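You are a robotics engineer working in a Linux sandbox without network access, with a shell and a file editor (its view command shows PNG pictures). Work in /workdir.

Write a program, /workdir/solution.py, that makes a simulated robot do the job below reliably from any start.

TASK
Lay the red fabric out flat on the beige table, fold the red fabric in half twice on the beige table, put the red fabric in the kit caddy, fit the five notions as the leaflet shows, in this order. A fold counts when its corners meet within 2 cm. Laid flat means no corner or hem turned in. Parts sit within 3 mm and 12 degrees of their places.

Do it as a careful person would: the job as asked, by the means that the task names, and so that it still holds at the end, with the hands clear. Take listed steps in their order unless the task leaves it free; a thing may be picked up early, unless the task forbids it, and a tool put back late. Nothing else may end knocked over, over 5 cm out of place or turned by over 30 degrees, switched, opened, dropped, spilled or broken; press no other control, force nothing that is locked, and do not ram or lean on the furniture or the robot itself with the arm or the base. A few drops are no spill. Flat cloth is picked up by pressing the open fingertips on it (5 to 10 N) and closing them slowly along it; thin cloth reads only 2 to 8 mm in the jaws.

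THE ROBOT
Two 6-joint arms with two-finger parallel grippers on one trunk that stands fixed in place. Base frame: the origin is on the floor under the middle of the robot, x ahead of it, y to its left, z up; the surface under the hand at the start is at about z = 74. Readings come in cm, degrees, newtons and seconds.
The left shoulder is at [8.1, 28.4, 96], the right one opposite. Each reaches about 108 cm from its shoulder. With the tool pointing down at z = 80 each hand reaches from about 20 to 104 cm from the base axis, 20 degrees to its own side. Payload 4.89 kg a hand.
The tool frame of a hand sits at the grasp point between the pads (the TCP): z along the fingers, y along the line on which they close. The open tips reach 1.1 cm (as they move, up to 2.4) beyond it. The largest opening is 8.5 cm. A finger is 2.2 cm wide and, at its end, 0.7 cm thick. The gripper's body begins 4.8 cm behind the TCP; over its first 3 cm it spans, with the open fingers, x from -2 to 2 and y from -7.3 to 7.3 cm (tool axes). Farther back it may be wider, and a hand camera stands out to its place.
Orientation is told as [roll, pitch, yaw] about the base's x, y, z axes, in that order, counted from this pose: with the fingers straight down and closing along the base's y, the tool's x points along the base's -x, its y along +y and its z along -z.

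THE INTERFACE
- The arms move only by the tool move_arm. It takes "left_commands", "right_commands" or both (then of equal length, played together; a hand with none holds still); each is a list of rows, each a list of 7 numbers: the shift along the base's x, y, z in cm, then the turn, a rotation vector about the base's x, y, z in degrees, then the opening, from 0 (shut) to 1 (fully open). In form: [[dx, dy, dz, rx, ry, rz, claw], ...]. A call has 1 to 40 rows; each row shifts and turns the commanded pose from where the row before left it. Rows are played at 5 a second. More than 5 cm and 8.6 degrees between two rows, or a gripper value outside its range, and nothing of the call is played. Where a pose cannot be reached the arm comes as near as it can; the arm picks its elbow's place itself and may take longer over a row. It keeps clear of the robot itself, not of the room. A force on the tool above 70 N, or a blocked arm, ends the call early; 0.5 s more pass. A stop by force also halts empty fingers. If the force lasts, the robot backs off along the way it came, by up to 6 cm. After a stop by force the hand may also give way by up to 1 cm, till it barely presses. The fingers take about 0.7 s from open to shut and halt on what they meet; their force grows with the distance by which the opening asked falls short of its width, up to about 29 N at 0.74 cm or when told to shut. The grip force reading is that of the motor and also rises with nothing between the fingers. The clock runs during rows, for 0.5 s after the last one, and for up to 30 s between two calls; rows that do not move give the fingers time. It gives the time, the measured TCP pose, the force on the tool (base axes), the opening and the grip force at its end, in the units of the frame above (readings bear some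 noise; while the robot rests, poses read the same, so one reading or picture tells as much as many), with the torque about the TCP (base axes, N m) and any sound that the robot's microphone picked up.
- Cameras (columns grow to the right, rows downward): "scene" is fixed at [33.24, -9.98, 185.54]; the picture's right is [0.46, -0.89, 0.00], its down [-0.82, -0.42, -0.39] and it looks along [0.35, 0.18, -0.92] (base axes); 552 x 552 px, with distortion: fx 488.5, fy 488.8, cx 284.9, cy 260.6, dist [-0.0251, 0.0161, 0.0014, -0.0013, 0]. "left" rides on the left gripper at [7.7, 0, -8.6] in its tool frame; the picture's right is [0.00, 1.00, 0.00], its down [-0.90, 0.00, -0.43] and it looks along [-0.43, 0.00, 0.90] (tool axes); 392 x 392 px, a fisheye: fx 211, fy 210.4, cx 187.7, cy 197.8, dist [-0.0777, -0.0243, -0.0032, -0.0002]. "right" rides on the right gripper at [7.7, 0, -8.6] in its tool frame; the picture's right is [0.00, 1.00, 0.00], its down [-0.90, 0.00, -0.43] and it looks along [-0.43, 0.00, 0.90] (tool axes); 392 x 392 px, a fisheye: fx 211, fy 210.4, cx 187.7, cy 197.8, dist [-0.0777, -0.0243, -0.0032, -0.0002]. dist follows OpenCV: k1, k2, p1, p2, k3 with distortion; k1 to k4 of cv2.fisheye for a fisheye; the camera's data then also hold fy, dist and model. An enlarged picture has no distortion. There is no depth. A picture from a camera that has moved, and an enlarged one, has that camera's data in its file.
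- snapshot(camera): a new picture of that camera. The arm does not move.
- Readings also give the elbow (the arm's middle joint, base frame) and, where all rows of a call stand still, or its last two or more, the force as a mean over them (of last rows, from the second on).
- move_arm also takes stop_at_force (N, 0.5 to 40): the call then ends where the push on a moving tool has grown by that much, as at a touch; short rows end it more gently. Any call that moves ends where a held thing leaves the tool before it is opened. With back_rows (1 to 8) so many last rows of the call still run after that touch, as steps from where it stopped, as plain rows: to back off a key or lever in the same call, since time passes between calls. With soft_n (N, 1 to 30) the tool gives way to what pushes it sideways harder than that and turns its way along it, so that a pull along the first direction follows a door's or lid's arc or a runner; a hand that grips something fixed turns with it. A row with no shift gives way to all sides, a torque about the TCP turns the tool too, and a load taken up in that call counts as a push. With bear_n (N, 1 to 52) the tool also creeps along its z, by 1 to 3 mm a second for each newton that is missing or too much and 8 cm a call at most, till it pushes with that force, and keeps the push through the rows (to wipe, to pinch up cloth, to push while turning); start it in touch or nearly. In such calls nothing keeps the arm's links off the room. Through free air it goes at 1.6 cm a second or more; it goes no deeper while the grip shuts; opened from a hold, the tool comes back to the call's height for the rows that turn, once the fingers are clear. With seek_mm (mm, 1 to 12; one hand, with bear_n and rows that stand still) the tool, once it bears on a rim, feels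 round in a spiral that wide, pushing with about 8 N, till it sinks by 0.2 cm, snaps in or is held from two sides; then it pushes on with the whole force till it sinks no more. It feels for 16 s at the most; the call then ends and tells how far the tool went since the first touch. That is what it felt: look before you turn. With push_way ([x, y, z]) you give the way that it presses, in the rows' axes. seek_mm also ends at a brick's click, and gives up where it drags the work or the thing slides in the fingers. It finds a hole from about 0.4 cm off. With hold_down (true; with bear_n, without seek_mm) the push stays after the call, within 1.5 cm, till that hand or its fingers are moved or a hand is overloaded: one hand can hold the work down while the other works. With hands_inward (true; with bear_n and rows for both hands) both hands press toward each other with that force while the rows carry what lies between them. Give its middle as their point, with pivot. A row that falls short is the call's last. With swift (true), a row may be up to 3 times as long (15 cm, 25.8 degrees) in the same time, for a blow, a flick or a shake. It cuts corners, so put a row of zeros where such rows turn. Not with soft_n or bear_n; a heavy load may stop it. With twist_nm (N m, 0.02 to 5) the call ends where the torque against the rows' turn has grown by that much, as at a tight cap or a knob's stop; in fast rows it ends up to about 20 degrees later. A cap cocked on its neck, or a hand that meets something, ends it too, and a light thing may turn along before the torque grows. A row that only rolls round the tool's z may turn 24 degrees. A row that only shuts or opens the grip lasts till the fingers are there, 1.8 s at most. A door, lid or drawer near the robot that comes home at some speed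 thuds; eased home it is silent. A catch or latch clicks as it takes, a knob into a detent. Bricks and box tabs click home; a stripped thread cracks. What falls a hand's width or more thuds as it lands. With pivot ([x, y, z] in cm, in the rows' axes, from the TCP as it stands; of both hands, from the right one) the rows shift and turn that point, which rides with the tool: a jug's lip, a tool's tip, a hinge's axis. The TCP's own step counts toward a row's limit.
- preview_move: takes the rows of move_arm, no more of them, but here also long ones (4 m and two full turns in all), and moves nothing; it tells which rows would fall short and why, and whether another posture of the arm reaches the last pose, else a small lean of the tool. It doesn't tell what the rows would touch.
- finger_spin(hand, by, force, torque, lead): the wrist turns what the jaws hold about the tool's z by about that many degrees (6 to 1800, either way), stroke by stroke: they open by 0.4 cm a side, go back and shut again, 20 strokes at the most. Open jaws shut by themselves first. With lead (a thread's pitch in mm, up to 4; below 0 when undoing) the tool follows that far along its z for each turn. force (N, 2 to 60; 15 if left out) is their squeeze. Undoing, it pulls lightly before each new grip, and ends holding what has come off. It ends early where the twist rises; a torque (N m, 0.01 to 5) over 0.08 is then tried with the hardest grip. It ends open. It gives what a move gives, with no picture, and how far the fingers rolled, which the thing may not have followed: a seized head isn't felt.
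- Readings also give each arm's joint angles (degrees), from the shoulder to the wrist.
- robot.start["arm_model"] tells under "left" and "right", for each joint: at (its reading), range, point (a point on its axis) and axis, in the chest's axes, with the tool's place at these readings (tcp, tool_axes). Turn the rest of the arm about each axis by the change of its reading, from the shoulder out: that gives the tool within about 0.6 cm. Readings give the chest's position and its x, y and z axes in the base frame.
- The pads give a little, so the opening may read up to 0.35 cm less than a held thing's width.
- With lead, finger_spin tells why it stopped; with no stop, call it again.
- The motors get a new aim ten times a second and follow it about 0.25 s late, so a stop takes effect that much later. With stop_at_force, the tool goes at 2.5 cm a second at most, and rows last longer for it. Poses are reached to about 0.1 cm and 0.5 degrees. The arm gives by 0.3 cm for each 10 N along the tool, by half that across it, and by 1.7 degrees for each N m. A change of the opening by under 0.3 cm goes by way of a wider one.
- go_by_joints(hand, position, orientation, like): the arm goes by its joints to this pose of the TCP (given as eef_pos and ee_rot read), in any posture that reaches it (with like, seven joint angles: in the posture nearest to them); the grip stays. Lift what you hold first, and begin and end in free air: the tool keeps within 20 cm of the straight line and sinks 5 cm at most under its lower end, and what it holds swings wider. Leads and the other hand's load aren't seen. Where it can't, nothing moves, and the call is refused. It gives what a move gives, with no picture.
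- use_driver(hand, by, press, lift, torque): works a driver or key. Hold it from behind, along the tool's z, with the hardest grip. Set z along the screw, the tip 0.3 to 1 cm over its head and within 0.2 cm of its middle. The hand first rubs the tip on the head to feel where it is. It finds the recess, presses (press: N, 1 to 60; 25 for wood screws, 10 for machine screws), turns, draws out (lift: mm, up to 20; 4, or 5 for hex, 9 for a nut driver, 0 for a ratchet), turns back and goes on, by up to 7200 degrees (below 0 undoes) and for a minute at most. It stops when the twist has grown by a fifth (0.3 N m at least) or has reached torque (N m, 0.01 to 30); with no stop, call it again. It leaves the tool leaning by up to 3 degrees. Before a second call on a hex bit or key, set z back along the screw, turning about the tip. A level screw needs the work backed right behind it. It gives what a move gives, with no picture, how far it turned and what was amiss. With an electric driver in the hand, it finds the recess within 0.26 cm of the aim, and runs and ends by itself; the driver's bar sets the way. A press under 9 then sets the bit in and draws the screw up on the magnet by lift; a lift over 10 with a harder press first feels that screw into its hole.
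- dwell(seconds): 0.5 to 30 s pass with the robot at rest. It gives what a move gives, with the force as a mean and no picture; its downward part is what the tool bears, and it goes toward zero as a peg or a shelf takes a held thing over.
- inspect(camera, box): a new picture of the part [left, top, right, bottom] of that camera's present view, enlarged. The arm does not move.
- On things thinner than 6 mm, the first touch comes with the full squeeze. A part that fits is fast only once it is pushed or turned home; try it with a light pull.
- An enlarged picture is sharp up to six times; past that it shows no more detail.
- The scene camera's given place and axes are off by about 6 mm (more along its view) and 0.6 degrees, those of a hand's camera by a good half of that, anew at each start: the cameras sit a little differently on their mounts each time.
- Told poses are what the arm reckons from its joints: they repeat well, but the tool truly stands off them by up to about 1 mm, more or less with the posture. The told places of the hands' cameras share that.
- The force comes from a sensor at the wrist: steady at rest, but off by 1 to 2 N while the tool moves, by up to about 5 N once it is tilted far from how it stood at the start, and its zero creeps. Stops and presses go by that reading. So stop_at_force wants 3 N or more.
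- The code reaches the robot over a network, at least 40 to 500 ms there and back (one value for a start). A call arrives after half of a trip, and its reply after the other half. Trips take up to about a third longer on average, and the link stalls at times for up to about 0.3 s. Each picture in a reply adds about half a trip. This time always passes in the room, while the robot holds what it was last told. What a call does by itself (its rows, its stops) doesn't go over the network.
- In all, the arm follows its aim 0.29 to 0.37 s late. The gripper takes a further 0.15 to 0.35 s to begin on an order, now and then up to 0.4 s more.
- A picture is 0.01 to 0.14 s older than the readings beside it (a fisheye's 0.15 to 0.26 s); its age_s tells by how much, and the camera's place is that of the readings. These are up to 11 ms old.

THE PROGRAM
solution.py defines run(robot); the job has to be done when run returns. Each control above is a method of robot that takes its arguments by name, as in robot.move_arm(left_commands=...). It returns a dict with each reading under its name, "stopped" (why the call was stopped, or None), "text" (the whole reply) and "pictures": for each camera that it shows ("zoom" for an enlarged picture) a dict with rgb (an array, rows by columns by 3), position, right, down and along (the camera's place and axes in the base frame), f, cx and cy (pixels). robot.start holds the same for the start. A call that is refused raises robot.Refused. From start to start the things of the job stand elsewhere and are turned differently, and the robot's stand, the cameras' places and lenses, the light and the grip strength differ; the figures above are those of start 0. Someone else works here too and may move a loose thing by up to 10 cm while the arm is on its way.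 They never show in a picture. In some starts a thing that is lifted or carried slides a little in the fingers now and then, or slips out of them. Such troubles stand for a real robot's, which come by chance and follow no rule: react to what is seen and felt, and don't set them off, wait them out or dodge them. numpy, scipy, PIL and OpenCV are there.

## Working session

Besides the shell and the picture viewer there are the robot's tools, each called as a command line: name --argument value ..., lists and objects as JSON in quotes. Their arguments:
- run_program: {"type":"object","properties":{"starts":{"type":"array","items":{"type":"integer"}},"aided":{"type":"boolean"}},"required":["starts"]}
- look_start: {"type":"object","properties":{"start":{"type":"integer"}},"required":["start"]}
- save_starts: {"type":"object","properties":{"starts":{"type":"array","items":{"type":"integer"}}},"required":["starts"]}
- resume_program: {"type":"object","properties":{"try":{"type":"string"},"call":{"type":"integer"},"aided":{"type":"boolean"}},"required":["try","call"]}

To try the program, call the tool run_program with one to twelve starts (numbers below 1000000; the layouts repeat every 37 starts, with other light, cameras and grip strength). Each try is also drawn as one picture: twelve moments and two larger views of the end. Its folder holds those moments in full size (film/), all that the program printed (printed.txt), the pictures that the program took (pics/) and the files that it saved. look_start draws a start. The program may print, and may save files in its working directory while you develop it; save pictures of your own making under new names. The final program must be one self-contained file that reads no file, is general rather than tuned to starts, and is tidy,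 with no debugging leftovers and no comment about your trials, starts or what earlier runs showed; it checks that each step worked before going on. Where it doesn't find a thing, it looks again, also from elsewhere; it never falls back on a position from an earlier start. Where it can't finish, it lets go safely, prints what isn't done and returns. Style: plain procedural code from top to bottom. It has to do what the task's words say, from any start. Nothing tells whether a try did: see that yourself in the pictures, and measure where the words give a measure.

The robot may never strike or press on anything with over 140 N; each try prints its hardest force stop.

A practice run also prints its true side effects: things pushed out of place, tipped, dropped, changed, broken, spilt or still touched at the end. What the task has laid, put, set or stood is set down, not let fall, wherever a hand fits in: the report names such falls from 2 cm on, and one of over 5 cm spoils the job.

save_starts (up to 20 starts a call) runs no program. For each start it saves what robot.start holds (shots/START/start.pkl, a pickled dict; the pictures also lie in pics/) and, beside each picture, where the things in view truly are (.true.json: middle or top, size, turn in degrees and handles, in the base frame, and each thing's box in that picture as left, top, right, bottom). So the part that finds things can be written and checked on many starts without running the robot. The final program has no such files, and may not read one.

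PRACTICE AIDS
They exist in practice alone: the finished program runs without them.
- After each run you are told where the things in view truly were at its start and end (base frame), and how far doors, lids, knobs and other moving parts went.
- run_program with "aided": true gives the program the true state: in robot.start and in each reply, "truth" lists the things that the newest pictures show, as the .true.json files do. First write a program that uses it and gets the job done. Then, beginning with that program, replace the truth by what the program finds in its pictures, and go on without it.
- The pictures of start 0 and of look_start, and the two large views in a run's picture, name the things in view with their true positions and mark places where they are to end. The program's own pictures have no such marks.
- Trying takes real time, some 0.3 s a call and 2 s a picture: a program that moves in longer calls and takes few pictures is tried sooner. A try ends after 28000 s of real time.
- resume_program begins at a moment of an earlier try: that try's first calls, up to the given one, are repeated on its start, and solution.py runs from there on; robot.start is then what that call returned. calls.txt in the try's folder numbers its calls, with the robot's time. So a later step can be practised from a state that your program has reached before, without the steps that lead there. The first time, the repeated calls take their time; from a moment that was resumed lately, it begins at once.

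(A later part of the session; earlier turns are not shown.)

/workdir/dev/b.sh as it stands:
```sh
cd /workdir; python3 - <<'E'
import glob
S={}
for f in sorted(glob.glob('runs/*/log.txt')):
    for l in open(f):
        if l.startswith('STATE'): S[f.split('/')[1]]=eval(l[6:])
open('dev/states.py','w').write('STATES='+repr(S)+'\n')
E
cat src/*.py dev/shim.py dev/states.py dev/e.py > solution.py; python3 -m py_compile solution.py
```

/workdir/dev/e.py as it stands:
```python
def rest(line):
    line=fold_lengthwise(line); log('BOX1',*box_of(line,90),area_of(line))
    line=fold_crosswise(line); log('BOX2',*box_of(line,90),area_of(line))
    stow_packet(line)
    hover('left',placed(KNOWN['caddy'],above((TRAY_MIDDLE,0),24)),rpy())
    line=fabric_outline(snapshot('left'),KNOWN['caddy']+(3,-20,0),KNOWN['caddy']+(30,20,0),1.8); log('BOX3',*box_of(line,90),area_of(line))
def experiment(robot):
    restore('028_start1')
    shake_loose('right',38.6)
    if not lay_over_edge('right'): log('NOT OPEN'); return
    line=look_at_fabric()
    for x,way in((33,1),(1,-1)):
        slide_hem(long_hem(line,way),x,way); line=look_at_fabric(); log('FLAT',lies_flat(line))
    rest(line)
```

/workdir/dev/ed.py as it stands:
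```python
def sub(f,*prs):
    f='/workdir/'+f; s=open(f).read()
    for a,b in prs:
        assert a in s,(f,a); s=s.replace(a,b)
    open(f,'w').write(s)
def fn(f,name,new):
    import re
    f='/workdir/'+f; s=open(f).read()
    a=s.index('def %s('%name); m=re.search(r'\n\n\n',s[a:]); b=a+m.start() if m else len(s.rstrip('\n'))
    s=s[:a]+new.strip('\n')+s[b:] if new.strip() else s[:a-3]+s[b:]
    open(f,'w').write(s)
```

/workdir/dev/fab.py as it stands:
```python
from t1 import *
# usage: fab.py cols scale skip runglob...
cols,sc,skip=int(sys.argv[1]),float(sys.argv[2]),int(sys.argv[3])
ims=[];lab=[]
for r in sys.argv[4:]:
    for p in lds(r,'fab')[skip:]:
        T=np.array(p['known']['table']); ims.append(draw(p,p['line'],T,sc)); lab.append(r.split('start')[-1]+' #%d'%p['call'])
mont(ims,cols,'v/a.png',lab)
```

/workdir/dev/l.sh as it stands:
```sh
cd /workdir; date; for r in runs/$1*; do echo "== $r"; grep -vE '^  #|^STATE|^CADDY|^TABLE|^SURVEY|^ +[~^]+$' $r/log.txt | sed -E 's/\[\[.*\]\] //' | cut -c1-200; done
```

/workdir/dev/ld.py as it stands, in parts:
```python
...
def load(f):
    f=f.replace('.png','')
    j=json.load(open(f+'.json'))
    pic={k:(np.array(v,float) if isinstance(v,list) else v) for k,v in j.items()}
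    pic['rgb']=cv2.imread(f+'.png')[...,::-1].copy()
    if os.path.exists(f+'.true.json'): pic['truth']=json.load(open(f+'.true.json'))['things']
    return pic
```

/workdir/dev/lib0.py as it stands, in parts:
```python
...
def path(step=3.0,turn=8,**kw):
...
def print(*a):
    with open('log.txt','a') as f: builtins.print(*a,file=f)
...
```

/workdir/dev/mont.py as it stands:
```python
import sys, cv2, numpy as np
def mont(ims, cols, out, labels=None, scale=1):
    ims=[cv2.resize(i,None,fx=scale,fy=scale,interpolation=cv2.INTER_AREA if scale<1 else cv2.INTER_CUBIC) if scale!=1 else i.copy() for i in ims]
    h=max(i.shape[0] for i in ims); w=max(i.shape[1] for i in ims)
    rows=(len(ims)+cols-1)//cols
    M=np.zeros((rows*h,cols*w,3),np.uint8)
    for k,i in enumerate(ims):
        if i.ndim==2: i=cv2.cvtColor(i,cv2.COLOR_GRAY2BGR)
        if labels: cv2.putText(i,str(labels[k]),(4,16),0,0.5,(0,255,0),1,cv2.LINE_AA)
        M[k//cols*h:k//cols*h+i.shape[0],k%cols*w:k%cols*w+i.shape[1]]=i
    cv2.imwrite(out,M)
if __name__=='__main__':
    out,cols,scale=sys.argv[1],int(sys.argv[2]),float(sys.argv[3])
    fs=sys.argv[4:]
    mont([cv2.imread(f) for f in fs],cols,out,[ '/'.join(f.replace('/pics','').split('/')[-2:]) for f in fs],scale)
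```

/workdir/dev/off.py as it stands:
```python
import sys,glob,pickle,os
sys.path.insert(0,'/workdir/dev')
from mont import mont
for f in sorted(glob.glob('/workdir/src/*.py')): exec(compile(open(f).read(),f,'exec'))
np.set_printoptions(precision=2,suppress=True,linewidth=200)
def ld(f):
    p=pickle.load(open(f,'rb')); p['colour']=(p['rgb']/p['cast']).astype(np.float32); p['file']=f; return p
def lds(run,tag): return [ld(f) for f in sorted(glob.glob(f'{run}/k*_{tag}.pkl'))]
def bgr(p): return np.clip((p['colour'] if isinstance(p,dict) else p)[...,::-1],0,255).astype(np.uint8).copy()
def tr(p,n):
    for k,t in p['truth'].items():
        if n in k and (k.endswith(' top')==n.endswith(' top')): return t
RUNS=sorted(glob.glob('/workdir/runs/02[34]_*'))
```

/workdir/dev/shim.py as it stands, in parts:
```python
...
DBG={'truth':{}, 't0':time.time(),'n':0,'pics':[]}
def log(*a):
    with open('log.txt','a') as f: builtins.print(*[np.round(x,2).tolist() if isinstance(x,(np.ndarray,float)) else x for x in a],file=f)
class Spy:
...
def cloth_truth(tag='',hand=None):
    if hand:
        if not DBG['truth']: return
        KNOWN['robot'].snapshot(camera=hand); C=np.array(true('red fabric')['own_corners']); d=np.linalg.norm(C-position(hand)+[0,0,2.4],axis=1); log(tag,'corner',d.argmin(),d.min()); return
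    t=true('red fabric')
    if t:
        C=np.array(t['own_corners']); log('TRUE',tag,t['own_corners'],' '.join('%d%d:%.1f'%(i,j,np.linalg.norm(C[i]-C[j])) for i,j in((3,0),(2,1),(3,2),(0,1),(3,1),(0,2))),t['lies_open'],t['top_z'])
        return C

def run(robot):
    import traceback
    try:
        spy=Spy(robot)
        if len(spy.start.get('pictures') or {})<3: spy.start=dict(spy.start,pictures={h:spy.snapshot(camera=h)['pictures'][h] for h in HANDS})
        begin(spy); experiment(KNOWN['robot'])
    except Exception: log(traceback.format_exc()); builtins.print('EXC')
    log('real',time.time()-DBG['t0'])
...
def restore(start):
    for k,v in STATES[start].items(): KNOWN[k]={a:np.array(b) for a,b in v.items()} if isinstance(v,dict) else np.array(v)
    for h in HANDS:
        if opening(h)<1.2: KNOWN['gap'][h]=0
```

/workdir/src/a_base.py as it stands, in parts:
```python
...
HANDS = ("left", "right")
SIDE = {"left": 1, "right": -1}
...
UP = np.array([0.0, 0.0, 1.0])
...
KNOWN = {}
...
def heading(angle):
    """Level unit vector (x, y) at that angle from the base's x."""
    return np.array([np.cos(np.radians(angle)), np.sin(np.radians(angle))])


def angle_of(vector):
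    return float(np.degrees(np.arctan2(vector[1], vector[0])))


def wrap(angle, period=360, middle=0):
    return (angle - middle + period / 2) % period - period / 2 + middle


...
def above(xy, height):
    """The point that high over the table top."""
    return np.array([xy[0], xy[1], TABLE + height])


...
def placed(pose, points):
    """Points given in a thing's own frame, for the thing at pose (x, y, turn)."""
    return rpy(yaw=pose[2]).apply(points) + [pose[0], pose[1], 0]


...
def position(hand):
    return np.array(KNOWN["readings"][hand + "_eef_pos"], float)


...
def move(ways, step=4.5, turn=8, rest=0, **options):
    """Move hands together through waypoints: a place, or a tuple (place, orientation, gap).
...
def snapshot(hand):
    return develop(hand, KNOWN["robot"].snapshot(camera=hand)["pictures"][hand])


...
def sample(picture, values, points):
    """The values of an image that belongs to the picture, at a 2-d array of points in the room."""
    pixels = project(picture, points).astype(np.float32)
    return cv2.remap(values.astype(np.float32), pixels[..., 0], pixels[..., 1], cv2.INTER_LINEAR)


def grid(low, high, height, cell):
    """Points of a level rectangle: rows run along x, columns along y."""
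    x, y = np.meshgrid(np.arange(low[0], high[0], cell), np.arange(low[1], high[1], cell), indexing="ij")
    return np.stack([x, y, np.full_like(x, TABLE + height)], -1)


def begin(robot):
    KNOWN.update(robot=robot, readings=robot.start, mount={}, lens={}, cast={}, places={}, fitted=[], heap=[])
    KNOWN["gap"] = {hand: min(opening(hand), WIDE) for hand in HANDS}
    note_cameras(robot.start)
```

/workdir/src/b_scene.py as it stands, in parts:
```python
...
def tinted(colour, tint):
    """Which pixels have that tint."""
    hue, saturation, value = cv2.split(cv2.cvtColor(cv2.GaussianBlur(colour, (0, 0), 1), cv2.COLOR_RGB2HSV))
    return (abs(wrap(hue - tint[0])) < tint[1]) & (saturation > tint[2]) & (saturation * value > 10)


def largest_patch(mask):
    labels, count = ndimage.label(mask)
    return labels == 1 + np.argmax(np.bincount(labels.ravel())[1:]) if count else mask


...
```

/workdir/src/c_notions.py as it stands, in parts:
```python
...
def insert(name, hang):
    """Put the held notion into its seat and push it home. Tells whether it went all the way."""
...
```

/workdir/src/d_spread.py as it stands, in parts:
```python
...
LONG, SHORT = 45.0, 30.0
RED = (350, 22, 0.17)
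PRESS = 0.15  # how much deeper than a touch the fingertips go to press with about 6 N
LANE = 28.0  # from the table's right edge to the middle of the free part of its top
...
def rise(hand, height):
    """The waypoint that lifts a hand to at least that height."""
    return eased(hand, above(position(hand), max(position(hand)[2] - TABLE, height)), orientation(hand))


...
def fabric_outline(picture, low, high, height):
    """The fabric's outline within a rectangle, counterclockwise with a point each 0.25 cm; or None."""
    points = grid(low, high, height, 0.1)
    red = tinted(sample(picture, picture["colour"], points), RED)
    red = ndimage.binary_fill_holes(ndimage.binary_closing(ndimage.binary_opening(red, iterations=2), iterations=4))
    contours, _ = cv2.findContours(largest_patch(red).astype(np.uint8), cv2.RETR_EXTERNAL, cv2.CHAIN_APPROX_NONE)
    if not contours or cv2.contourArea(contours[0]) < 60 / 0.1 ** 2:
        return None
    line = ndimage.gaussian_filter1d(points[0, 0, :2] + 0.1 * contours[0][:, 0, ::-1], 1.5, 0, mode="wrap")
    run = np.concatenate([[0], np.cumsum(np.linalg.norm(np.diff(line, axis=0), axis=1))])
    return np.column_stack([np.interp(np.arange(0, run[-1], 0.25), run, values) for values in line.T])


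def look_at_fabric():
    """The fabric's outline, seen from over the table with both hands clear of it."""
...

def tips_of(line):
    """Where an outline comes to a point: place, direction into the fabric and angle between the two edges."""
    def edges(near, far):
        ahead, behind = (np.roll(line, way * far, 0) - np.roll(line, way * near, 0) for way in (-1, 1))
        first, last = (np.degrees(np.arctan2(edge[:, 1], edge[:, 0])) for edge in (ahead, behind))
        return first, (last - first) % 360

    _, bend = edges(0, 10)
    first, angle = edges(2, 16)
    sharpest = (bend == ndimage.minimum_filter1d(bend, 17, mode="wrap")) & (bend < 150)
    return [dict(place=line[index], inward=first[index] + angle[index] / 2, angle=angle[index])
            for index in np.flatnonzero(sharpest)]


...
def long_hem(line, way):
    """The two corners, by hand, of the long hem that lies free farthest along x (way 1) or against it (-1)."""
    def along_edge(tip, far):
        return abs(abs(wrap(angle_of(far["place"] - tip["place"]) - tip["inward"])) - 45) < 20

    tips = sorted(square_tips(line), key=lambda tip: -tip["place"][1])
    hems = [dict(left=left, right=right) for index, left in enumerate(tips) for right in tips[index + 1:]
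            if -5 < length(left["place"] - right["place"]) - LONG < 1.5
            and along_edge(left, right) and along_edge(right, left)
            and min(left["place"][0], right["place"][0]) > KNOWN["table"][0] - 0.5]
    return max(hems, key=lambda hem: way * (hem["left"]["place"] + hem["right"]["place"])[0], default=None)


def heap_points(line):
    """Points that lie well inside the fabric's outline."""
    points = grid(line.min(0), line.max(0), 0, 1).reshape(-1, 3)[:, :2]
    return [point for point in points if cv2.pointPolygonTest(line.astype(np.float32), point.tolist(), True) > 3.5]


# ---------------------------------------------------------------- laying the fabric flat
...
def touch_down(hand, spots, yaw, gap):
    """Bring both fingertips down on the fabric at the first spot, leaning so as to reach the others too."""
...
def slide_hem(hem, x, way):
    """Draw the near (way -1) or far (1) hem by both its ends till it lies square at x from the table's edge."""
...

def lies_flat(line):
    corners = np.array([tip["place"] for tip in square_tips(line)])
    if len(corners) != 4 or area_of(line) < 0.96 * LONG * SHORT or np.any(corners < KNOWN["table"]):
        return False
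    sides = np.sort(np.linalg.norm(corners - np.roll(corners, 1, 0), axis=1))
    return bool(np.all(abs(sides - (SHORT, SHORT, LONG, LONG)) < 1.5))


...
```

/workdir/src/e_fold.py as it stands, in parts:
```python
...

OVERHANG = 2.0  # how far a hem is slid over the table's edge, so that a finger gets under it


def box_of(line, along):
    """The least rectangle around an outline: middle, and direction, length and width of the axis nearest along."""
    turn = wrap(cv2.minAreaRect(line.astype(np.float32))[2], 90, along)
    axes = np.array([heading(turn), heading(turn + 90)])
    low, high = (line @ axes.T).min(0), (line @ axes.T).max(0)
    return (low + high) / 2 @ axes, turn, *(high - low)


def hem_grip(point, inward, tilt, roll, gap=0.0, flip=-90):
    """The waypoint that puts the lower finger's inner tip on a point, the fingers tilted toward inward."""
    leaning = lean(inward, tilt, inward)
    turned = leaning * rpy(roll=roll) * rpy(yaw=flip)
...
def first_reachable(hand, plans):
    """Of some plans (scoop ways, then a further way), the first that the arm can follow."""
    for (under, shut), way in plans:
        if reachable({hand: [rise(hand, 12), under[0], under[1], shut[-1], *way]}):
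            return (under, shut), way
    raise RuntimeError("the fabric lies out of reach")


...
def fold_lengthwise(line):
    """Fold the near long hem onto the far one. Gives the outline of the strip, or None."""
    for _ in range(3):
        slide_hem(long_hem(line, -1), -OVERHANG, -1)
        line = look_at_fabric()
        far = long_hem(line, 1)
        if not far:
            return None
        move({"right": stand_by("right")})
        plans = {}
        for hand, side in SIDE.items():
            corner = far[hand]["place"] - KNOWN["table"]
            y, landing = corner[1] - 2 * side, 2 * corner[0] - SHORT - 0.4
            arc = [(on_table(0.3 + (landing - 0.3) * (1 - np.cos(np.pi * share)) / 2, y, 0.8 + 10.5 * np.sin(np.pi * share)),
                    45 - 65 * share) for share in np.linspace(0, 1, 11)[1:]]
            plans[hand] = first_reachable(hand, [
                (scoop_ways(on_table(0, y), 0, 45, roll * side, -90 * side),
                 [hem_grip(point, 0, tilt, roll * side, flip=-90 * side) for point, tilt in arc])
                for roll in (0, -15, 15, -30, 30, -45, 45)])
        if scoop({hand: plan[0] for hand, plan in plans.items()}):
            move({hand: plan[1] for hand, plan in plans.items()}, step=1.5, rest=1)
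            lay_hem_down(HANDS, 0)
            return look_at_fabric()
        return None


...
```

View /workdir/v/a.png

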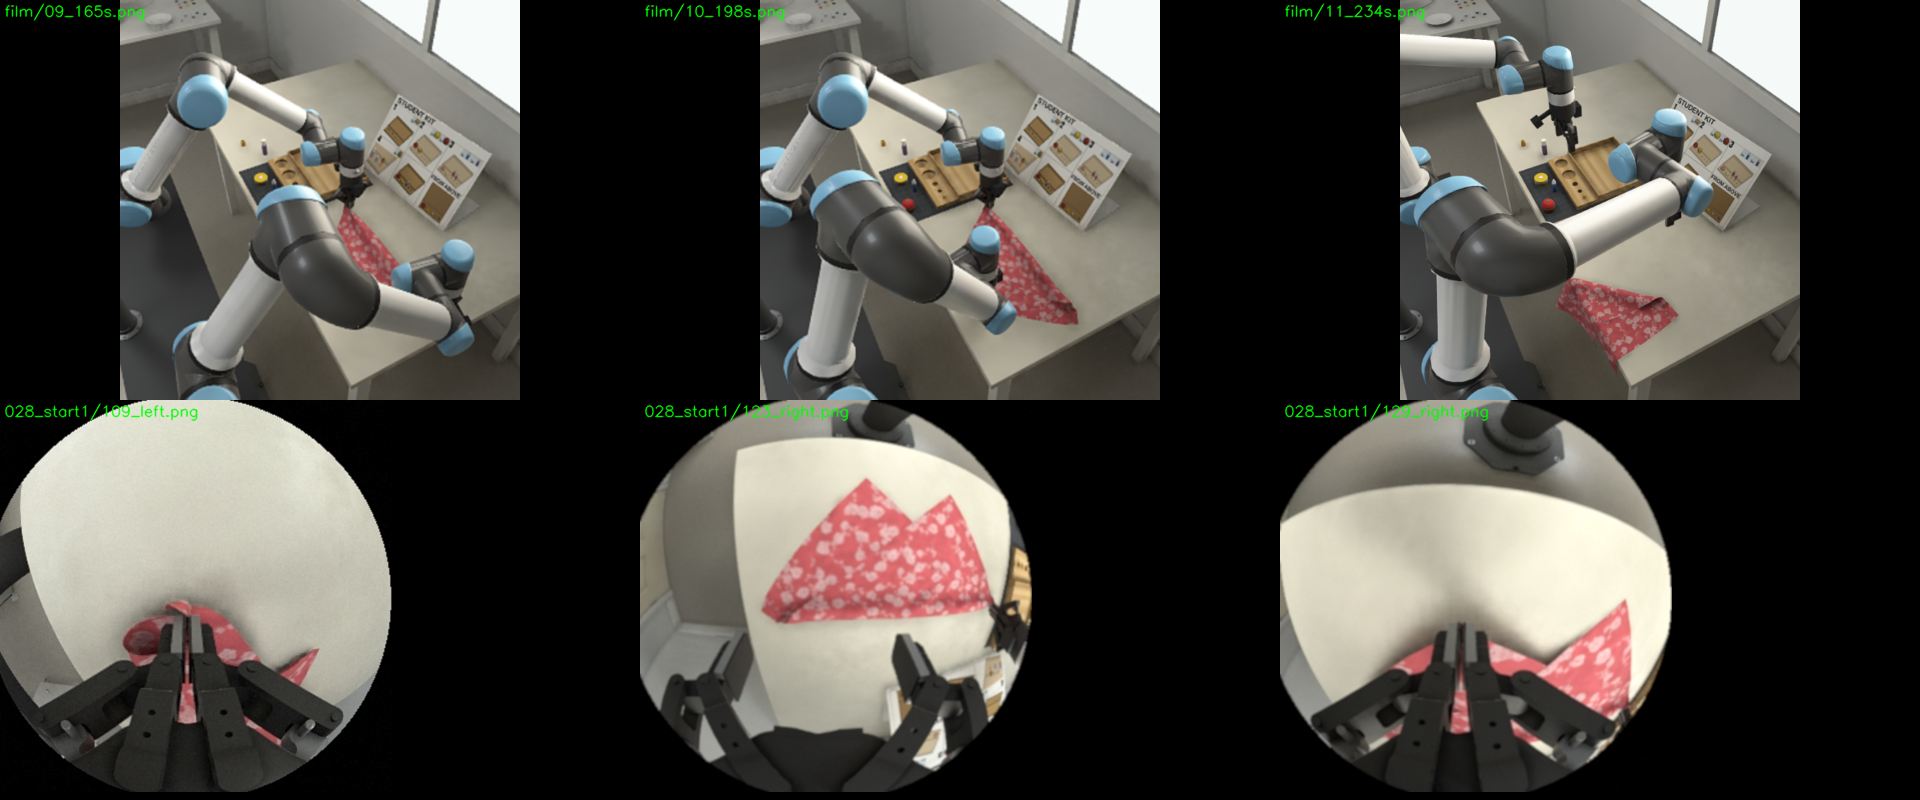

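```bash
cd /workdir && python3 - <<'EOF'
import sys; sys.path.insert(0,'/workdir/dev')
from ed import *
sub('dev/shim.py',("begin(Spy(robot)); experiment","""spy=Spy(robot)
        if len(spy.start.get('pictures') or {})<3: spy.start=dict(spy.start,pictures={h:spy.snapshot(camera=h)['pictures'][h] for h in HANDS})
        begin(spy); experiment"""),("if not KNOWN['robot'].start.get('truth'): return","if not DBG['truth']: return"))
EOF
bash dev/b.sh
```

```text
(no output)
```

resume_program --try "028_start1" --call 108 --aided true

```text
start 1: the program ran to its end; ended at 339 s after 64 calls; force stops 0; side effects: kit fabric is still touched; picture: runs/030_start1/film.png
truly, at the start (base frame, cm): red fabric middle [60.2, -6.3, 76.2], its own corners [[67.5, -11.2, 74.6], [58.5, 4.8, 74.6], [62.2, -9.7, 78.7], [61.6, -21.8, 74.1]], 20% lying open; beige table top [81.5, 32.0, 74.0], turned 90.0 degrees; kit caddy top [70.3, 35.0, 75.1], turned -90.0 degrees; fabric glue pen middle [53.1, 55.3, 77.6], turned -159.0 degrees; round tape measure middle [45.8, 40.8, 75.4], turned -90.0 degrees; brass thimble middle [47.3, 64.6, 75.1], turned 3.0 degrees; pincushion middle [43.0, 26.6, 76.3], turned -43.0 degrees; chalk liner middle [48.3, 33.8, 77.3], turned 168.0 degrees; kit caddy middle [66.2, 35.0, 76.0], turned -90.0 degrees; black class mat middle [61.0, 35.0, 74.1], turned -90.0 degrees
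truly, at the end (base frame, cm): red fabric middle [50.7, -10.1, 74.0], its own corners [[36.0, -32.7, 73.2], [38.4, 11.6, 71.2], [64.9, 13.0, 74.1], [64.7, -31.8, 75.1]], 97% lying open; beige table top [81.5, 32.0, 74.0], turned 90.0 degrees; kit caddy top [70.3, 35.0, 75.1], turned -90.0 degrees; fabric glue pen middle [53.1, 55.3, 77.6], turned -159.0 degrees; round tape measure middle [45.8, 40.8, 75.4], turned -90.0 degrees; brass thimble middle [47.3, 64.6, 75.1], turned 3.0 degrees; pincushion middle [43.0, 26.6, 76.3], turned -43.0 degrees; chalk liner middle [48.3, 33.8, 77.3], turned 168.0 degrees; black class mat middle [61.0, 35.0, 74.1], turned -90.0 degrees; kit caddy middle [66.2, 35.0, 76.0], turned -90.0 degrees
EXC
```

```bash
cd /workdir && N=$(ls runs | tail -1 | cut -c1-3); rm -f v/a.png; bash dev/l.sh $N; grep -E "steep|shaken" runs/$N*/log.txt | cut -c1-120; python3 dev/fab.py 4 6 0 runs/$N*
```

```text
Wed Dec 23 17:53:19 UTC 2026
== runs/030_start1
TRUE steep 30:22.8 21:24.2 32:5.6 01:35.8 31:21.0 02:18.2 0.11 135.1
TRUE shaken 30:27.1 21:17.7 32:22.0 01:35.8 31:12.9 02:48.2 0.09 135.1
SPAN 38.51
TRUE look#19 area 924 30:25.9 21:21.9 32:44.8 01:42.7 31:45.9 02:51.8 0.75 75.1
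TRUE look#25 area 908 30:23.5 21:21.9 32:44.7 01:42.1 31:45.8 02:51.5 0.72 75.1
TRUE look#35 area 1300 30:28.7 21:29.4 32:44.9 01:45.0 31:52.7 02:54.4 1.0 75.1
FLAT False
TRUE look#45 area 1294 30:28.8 21:29.3 32:44.7 01:45.0 31:52.5 02:54.4 0.99 75.1
FLAT False
TRUE look#55 area 1262 30:28.8 21:26.8 32:44.8 01:44.5 31:50.9 02:54.2 0.98 75.1
  preview right hand would fall short: row 4, 5, 6, 7, 8, 9 (row 4: the arm would meet the robot's body; short by 4.2 cm and 12.0 degrees; another posture of the arm reaches the la
  preview right hand would fall short: row 4, 5, 6, 7, 8, 9, 10 (row 4: the arm would meet the robot's body; short by 4.3 cm and 14.0 degrees; another posture of the arm reaches th
  preview right hand would fall short: row 4, 5, 6, 7, 8, 9 (row 4: the arm would meet the robot's body; short by 2.8 cm and 8.0 degrees; another posture of the arm reaches the las
  preview right hand would fall short: row 4, 5, 6, 7, 8, 9, 10 (row 4: the arm would meet the robot's body; short by 3.3 cm and 11.0 degrees; another posture of the arm reaches th
Traceback (most recent call last):
  File "solution.py", line 1153, in run
    begin(spy); experiment(KNOWN['robot'])
  File "solution.py", line 1185, in experiment
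    rest(line)
  File "solution.py", line 1173, in rest
    line=fold_lengthwise(line); log('BOX1',*box_of(line,90),area_of(line))
  File "solution.py", line 1059, in fold_lengthwise
    if scoop({hand: plan[0] for hand, plan in plans.items()}):
  File "solution.py", line 1017, in scoop
    move({hand: under for hand, (under, _) in ways.items()}, step=1, rest=1)
  File "solution.py", line 136, in move
    raise RuntimeError("a pose is out of reach")
RuntimeError: a pose is out of reach

real 280.89
TRUE steep [[53.4, -20.5, 134.4], [51.5, -1.6, 104.1], [51.3, -22.4, 116.4], [53.8, -21.1, 111.6]] 30:22.8 21:24.2 32:5.
TRUE shaken [[53.4, -20.6, 134.3], [51.8, -1.5, 104.1], [54.2, -7.9, 87.8], [58.1, -11.5, 109.2]] 30:27.1 21:17.7 32:22.
```

View /workdir/v/a.png

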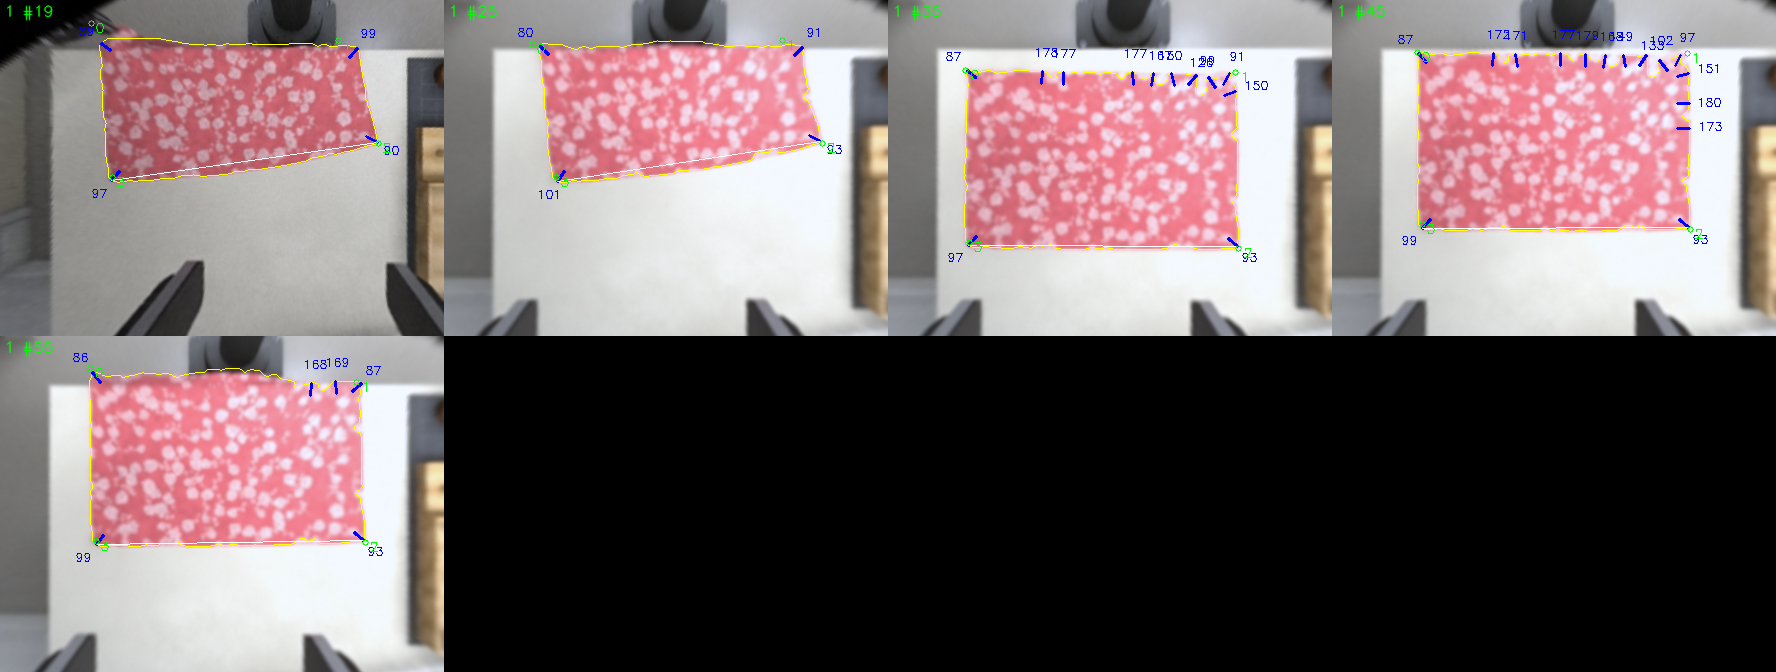

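```bash
cd /workdir && grep "^  #" runs/030_start1/log.txt | tail -2 | cut -c1-420; cat dev/kin.py | head -45; cat > dev/t2.py <<'EOF'
from off import *
for r,i in (('030_start1',2),('030_start1',0),('028_start17',-1),('026_start12',-1),('026_start16',-1)):
    p=lds('runs/'+r,'fab')[i]; T=np.array(p['known']['table'])
    pts=grid(T-8,T+(48,66),0.3,0.1); c=cv2.GaussianBlur(sample(p,p['rgb'],pts),(0,0),1)
    red=(c[...,0]-c[...,1])/(c[...,0]+1); mag=((c[...,0]+c[...,2])/2-c[...,1])/(c[...,0]+1)
    m=np.zeros(red.shape,np.uint8); cv2.fillPoly(m,[((p['line']-(T-8))*10)[:,::-1].astype(np.int32)],1)
    ins=ndimage.binary_erosion(m,iterations=8); tab=~ndimage.binary_dilation(m,iterations=15)&ndimage.binary_dilation(m,iterations=50)
    on=(pts[...,0]>T[0]+0.5)&(pts[...,1]>T[1]+.5)
    print(r,p['cast'],'in',np.percentile(red[ins],(0.5,5,50)),np.percentile(mag[ins],(0.5,5,50)),'table',np.percentile(red[tab&on],(1,50,99.5)),np.percentile(mag[tab&on],(1,50,99.5)),'floor',np.percentile(mag[~on&(c[...,0]>30)],(50,99)))
EOF
python3 dev/t2.py
```

```text
  #63 t=336 l20 [35.38, 10.72, 80.46] [45.3, -0.1, -90.0] F[-0.1, -0.4, 0.0] o6.05 r20 [35.07, -28.97, 80.7] [-49.2, 20.8, 67.9] F[3.0, 0.5, 0.6] o5.99
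  #64 t=339 l18 [38.12, 10.65, 74.64] [44.8, 0.1, -90.0] F[-0.5, -0.3, -0.4] o6.05 r18 [38.73, -28.92, 74.87] [-49.2, 20.7, 67.9] F[3.7, -0.1, -0.2] o5.99 left hand out of reach, approached as far as the arm can: row 11 (row 11: the arm would meet the robot's body; short by 0.8 cm and 0.0 degrees)
import pickle, numpy as np
from scipy.spatial.transform import Rotation as Rot
AM=pickle.load(open('/workdir/shots/0/start.pkl','rb'))['arm_model']
CH=np.array([0,0,96.])
DOWN=np.diag([-1.,1.,-1.])
def fk(h,q):
    m=AM[h]; R=np.eye(3); t=np.zeros(3); pts=[]; axs=[]
    for a,p,q0,qq in zip(m['axis'],m['point'],m['at'],q):
        a=np.array(a); p=np.array(p)
        pts.append(R@p+t+CH); axs.append(R@a)
        if not a.any(): continue
        Q=Rot.from_rotvec(a/np.linalg.norm(a)*np.radians(qq-q0)).as_matrix()
        t=t+R@(p-Q@p); R=R@Q
    return R@np.array(m['tcp'])+t+CH,R@np.array(m['tool_axes']).T@DOWN,np.array(pts),np.array(axs)
def ik(h,p,R,q=None):
    q=np.array(AM[h]['at'] if q is None else q,float)
    for i in range(200):
        t,M,pts,ax=fk(h,q)
        e=np.r_[np.array(p)-t,30*(R*Rot.from_matrix(M).inv()).as_rotvec()]
        if np.linalg.norm(e)<0.01: break
        J=np.vstack([np.cross(ax,t-pts).T,30*ax.T])
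        dq=np.linalg.solve(J.T@J+0.5*np.eye(7),J.T@e)
        dq*=min(1,0.15/np.abs(dq).max())
        q+=np.degrees(dq); q[3]=max(q[3],2)
    rg=np.array(AM[h]['range'])
    return q,np.linalg.norm(e)<0.05 and np.all(q>=rg[:,0]-1e-6) and np.all(q<=rg[:,1]+1e-6),pts
def rpy(r=0,p=0,y=0): return Rot.from_euler('xyz',[r,p,y],degrees=True)
if __name__=='__main__':
    np.set_printoptions(precision=1,suppress=True,linewidth=200)
    for h,R,z in (('left',rpy(),76.4),('left',rpy(),100),('left',rpy(),115),('left',Rot.from_rotvec(np.radians([-22,-22,0])),76.4),('left',Rot.from_rotvec(np.radians([-22,-22,0])),115),('right',rpy(),76.4),('right',rpy(),120)):
        print(h,R.as_rotvec(degrees=True),z)
        out=[]
        for y in range(-50,61,10):
            best=None;q=None
            for x in range(36,115,2):
                q,ok,_=ik(h,[x,y,z],R,q)
                if ok: best=x
                elif best: break
                else: q=None; break
            out.append((y,best))
        print('  ',out)
030_start1 [1.05 1.02 0.93] in [0.08 0.17 0.4 ] [0.03 0.08 0.2 ] table [-0.    0.    0.02] [-0.04 -0.04  0.  ] floor [-0.03 -0.01]
030_start1 [1.02 1.02 0.96] in [0.18 0.21 0.43] [0.09 0.11 0.23] table [-0.01  0.    0.02] [-0.05 -0.04 -0.03] floor [-0.03  0.25]
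028_start17 [1.09 1.02 0.89] in [0.25 0.28 0.48] [0.11 0.12 0.24] table [0.05 0.06 0.07] [-0.04 -0.03 -0.02] floor [-0.02 -0.01]
026_start12 [1.05 1.02 0.94] in [0.22 0.24 0.45] [0.11 0.12 0.24] table [0.02 0.03 0.04] [-0.03 -0.02 -0.01] floor [-0.02 -0.  ]
026_start16 [1.06 1.02 0.91] in [0.22 0.24 0.46] [0.1  0.11 0.23] table [0.02 0.03 0.07] [-0.04 -0.04 -0.01] floor [-0.03 -0.02]
```

```bash
cd /workdir && python3 - <<'EOF'
import sys; sys.path.insert(0,'/workdir/dev')
from ed import *
f='src/d_spread.py'
sub(f,('RED = (350, 22, 0.17)\n',''),('''    red = tinted(sample(picture, picture["colour"], points), RED)
    red = ndimage.binary_fill_holes(ndimage.binary_closing(ndimage.binary_opening(red, iterations=2), iterations=4))
    contours, _ = cv2.findContours(largest_patch(red)''','''    red, green, blue = cv2.split(cv2.GaussianBlur(sample(picture, picture["rgb"], points), (0, 0), 1))
    pink = ((red + blue) / 2 - green > 0.035 * red + 2) & (red > blue)
    pink = ndimage.binary_fill_holes(ndimage.binary_closing(ndimage.binary_opening(pink, iterations=2), iterations=4))
    contours, _ = cv2.findContours(largest_patch(pink)'''),
('def tips_of(line)','''def box_of(line, along):
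    """The rectangle that fits an outline: middle, and direction, length and width of the axis nearest along."""
    chords = (np.roll(line, -24, 0) - line) @ [1, 1j]
    turn = wrap(np.degrees(np.angle(np.sum(chords ** 4))) / 4, 90, along)
    axes = np.array([heading(turn), heading(turn + 90)])
    low, high = np.transpose([(np.median(values[values < values.min() + 2]), np.median(values[values > values.max() - 2]))
                              for values in axes @ line.T])
    return (low + high) / 2 @ axes, turn, *(high - low - 2 * BLUR)


def tips_of(line)'''),('PRESS = 0.15','BLUR = 0.12  # how far the outline seen lies outside the true one\nPRESS = 0.15'),
('''    return max(hems, key=lambda hem: way * (hem["left"]["place"] + hem["right"]["place"])[0], default=None)
''','''    return max(hems, key=lambda hem: way * (hem["left"]["place"] + hem["right"]["place"])[0], default=None)


def straight_hem(line, way):
    """Like long_hem, for fabric that lies open: told from its sides, since a corner may be bent up."""
    middle, turn, deep, wide = box_of(line, 0)
    return {hand: dict(place=placed([*middle, turn], [way * deep / 2, side * wide / 2, 0])[:2],
                       inward=turn + angle_of((-way, -side))) for hand, side in SIDE.items()}
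'''),
('def lies_flat(','''def iron(hand, corner):
    """Stroke a corner outward and press it down."""
    inward = np.array([*heading(corner["inward"]), 0])
    spots = [above(corner["place"], 0) + inset * inward for inset in (4, 1)]
    if touch_down(hand, spots, wrap(corner["inward"] + 90, 180), 0):
        touched = position(hand)
        move({hand: [touched + 0.2 * UP, touched + 0.2 * UP - 3 * inward, touched - PRESS * UP - 3 * inward]}, step=0.5, rest=3)
        move({hand: [position(hand) + 4 * UP]}, step=2)


def lies_flat('''))
f='src/e_fold.py'
fn(f,'box_of','')
sub(f,('OVERHANG = 2.0','OVERHANG = 1.7'),('slide_hem(long_hem(line, -1)','slide_hem(straight_hem(line, -1)'),('''        far = long_hem(line, 1)
        if not far:
            return None
''','''        far = straight_hem(line, 1)
        log('FAR',far['left']['place'],far['right']['place'])
'''),
("[rise(hand, 12), under[0], under[1], shut[-1], *way]","[rise(hand, 12), *under, (under[1][0] - 1.5, *under[1][1:]), shut[-1], *way]"),
("for roll in (0, -15, 15, -30, 30, -45, 45)","for roll in (0, 15, -15, 30, -30, 45, -45)"))
s=open('/workdir/dev/e.py').read()
s=s[:s.index('def experiment')]+'''def experiment(robot):
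    restore('028_start1')
    line=look_at_fabric(); log('FLAT',lies_flat(line),*box_of(line,0))
    iron('right',straight_hem(line,1)['right'])
    line=look_at_fabric(); log('FLAT',lies_flat(line),*box_of(line,0))
    rest(line)
'''
open('/workdir/dev/e.py','w').write(s)
EOF
head -8 src/e_fold.py; bash dev/b.sh; tail -22 runs/030_start1/calls.txt | head -4
cat > dev/r.sh <<'EOF'
cd /workdir; N=$(ls runs | tail -1 | cut -c1-3); rm -f v/a.png; bash dev/l.sh $N; python3 dev/fab.py ${1:-4} ${2:-6} ${3:-0} runs/$N*
EOF
```

```text
# ---------------------------------------------------------------- folding and stowing the fabric

OVERHANG = 1.7  # how far a hem is slid over the table's edge, so that a finger gets under it


def hem_grip(point, inward, tilt, roll, gap=0.0, flip=-90):
151 301.6 s preview_move
152 304.4 s move_arm
153 304.7 s snapshot
154 308.2 s move_arm
```

resume_program --try "030_start1" --call 153 --aided true

```text
start 1: the program ran to its end; ended at 350 s after 34 calls; force stops 0; side effects: none; picture: runs/031_start1/film.png
truly, at the start (base frame, cm): red fabric middle [60.2, -6.3, 76.2], its own corners [[67.5, -11.2, 74.6], [58.5, 4.8, 74.6], [62.2, -9.7, 78.7], [61.6, -21.8, 74.1]], 20% lying open; beige table top [81.5, 32.0, 74.0], turned 90.0 degrees; kit caddy top [70.3, 35.0, 75.1], turned -90.0 degrees; fabric glue pen middle [53.1, 55.3, 77.6], turned -159.0 degrees; round tape measure middle [45.8, 40.8, 75.4], turned -90.0 degrees; brass thimble middle [47.3, 64.6, 75.1], turned 3.0 degrees; pincushion middle [43.0, 26.6, 76.3], turned -43.0 degrees; chalk liner middle [48.3, 33.8, 77.3], turned 168.0 degrees; kit caddy middle [66.2, 35.0, 76.0], turned -90.0 degrees; black class mat middle [61.0, 35.0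, 74.1], turned -90.0 degrees
truly, at the end (base frame, cm): red fabric middle [51.4, -11.7, 74.1], its own corners [[36.1, -34.2, 73.8], [37.1, 10.5, 73.0], [66.1, 11.1, 74.1], [65.6, -34.4, 74.8]], 100% lying open; beige table top [81.5, 32.0, 74.0], turned 90.0 degrees; kit caddy top [70.3, 35.0, 75.1], turned -90.0 degrees; fabric glue pen middle [53.1, 55.3, 77.6], turned -159.0 degrees; round tape measure middle [45.8, 40.8, 75.4], turned -90.0 degrees; brass thimble middle [47.3, 64.6, 75.1], turned 3.0 degrees; pincushion middle [43.0, 26.6, 76.3], turned -43.0 degrees; chalk liner middle [48.3, 33.8, 77.3], turned 168.0 degrees; black class mat middle [61.0, 35.0, 74.1], turned -90.0 degrees; kit caddy middle [66.2, 35.0, 76.0], turned -90.0 degrees
EXC
```

```bash
cd /workdir && bash dev/r.sh; grep TRUE runs/031*/log.txt | cut -c1-125
```

```text
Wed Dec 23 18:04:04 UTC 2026
== runs/031_start1
TRUE look#6 area 1326 30:28.8 21:29.3 32:44.7 01:45.0 31:52.5 02:54.4 0.99 75.1
FLAT False [54.21, -10.97] 0.17 29.19 45.12
TRUE look#14 area 1303 30:29.4 21:29.3 32:45.4 01:45.0 31:53.4 02:54.4 0.99 74.9
FLAT False [54.26, -11.01] 0.21 28.93 44.92
TRUE look#24 area 1335 30:29.5 21:29.0 32:45.5 01:44.7 31:53.2 02:54.3 1.0 74.8
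FAR [66.15, 10.66] [65.84, -34.43]
  preview left hand would fall short: row 11 (row 11: the arm would meet the robot's body; short by 1.1 cm and 0.0 degrees; another posture of the arm reaches the last pose)
  preview right hand would fall short: row 4, 5, 6, 7, 8, 9, 10, 11, 12, 13, 14 (row 4: the arm would meet the robot's body; short by 4.1 cm and 13.0 degrees; another posture of th
  preview right hand would fall short: row 4, 5, 6, 7, 8, 9, 10, 11, 12, 13, 14 (row 4: the arm would meet the robot's body; short by 3.1 cm and 9.0 degrees; another posture of the
  preview right hand would fall short: row 4, 5, 6, 7, 8, 9, 10, 11, 12, 13, 14, 15 (row 4: the arm would meet the robot's body; short by 4.0 cm and 14.0 degrees; another posture o
  preview right hand would fall short: row 4, 5, 6, 7, 8, 9, 10, 11, 12 (row 4: the arm would meet the robot's body; short by 0.5 cm and 1.0 degrees; another posture of the arm rea
  preview right hand would fall short: row 4, 5, 6, 7, 8, 9, 10, 11, 12, 13, 14 (row 4: the arm would meet the robot's body; short by 2.8 cm and 10.0 degrees; another posture of th
  preview right hand would fall short: row 11 (row 11: the arm would meet the robot's body; short by 0.3 cm and 0.0 degrees; another posture of the arm reaches the last pose)
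  preview right hand would fall short: row 5, 6, 7, 8, 9, 10, 11, 12, 13, 14, 15 (row 5: the arm would meet the robot's body; short by 1.3 cm and 5.0 degrees; another posture of th
Traceback (most recent call last):
  File "solution.py", line 1172, in run
    begin(spy); experiment(KNOWN['robot'])
  File "solution.py", line 1202, in experiment
    rest(line)
  File "solution.py", line 1192, in rest
    line=fold_lengthwise(line); log('BOX1',*box_of(line,90),area_of(line))
  File "solution.py", line 1074, in fold_lengthwise
    plans[hand] = first_reachable(hand, [
  File "solution.py", line 1047, in first_reachable
    raise RuntimeError("the fabric lies out of reach")
RuntimeError: the fabric lies out of reach

real 308.55
TRUE look#6 area 1326 [[39.2, -33.7, 74.5], [39.5, 11.3, 74.1], [68.8, 11.9, 74.1], [68.0, -32.8, 75.1]] 30:28.8 21:29.3 32:4
TRUE look#14 area 1303 [[39.2, -33.7, 74.5], [39.5, 11.3, 74.1], [68.8, 11.9, 74.1], [68.6, -33.5, 74.8]] 30:29.4 21:29.3 32:
TRUE look#24 area 1335 [[36.1, -34.2, 73.8], [37.1, 10.5, 73.0], [66.1, 11.1, 74.1], [65.6, -34.4, 74.8]] 30:29.5 21:29.0 32:
```

View /workdir/v/a.png

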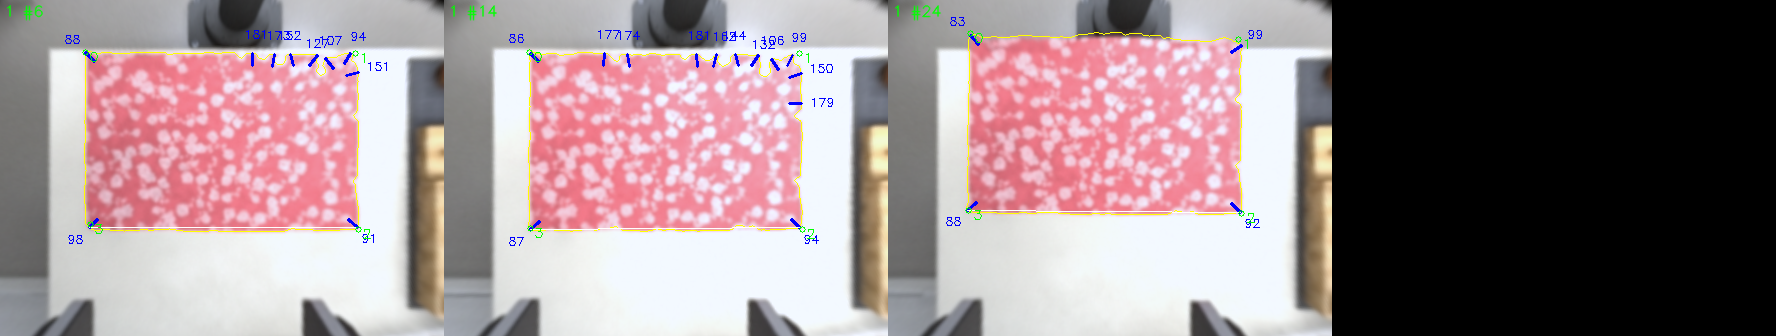

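```bash
cd /workdir && cat > dev/t2.py <<'EOF'
from off import *
a=lds('runs/030_start1','fab'); b=lds('runs/031_start1','fab')
ims=[p['rgb'][...,::-1] for p in (a[0],b[0])]+[cv2.imread(f) for f in sorted(glob.glob('runs/028_start1/pics/*_right.png'))[3:5]]
mont(ims,4,'v/a.png')
for s in range(20):
    S=pickle.load(open(f'shots/{s}/start.pkl','rb')); print(s,[(int(np.percentile(S['pictures'][h]['rgb'][40:220,60:330,1],90)),round(float((S['pictures'][h]['rgb'][40:220,60:330,1]>248).mean()),2)) for h in HANDS],end='; ')
print(np.percentile(b[0]['rgb'].reshape(-1,3),(90,95,99),axis=0))
EOF
python3 dev/t2.py
```

```text
0 [(163, 0.0), (171, 0.0)]; 1 [(240, 0.03), (255, 0.39)]; 2 [(192, 0.0), (190, 0.0)]; 3 [(186, 0.0), (190, 0.0)]; 4 [(168, 0.0), (181, 0.0)]; 5 [(255, 0.24), (225, 0.0)]; 6 [(217, 0.0), (232, 0.0)]; 7 [(181, 0.0), (192, 0.0)]; 8 [(220, 0.0), (235, 0.03)]; 9 [(194, 0.0), (217, 0.01)]; 10 [(188, 0.0), (215, 0.0)]; 11 [(155, 0.0), (175, 0.0)]; 12 [(252, 0.13), (222, 0.0)]; 13 [(195, 0.0), (178, 0.0)]; 14 [(249, 0.11), (235, 0.0)]; 15 [(228, 0.0), (203, 0.0)]; 16 [(236, 0.01), (219, 0.0)]; 17 [(178, 0.0), (171, 0.0)]; 18 [(231, 0.0), (196, 0.0)]; 19 [(189, 0.0), (179, 0.0)]; [[255. 238. 217.]
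 [255. 252. 232.]
 [255. 255. 254.]]
```

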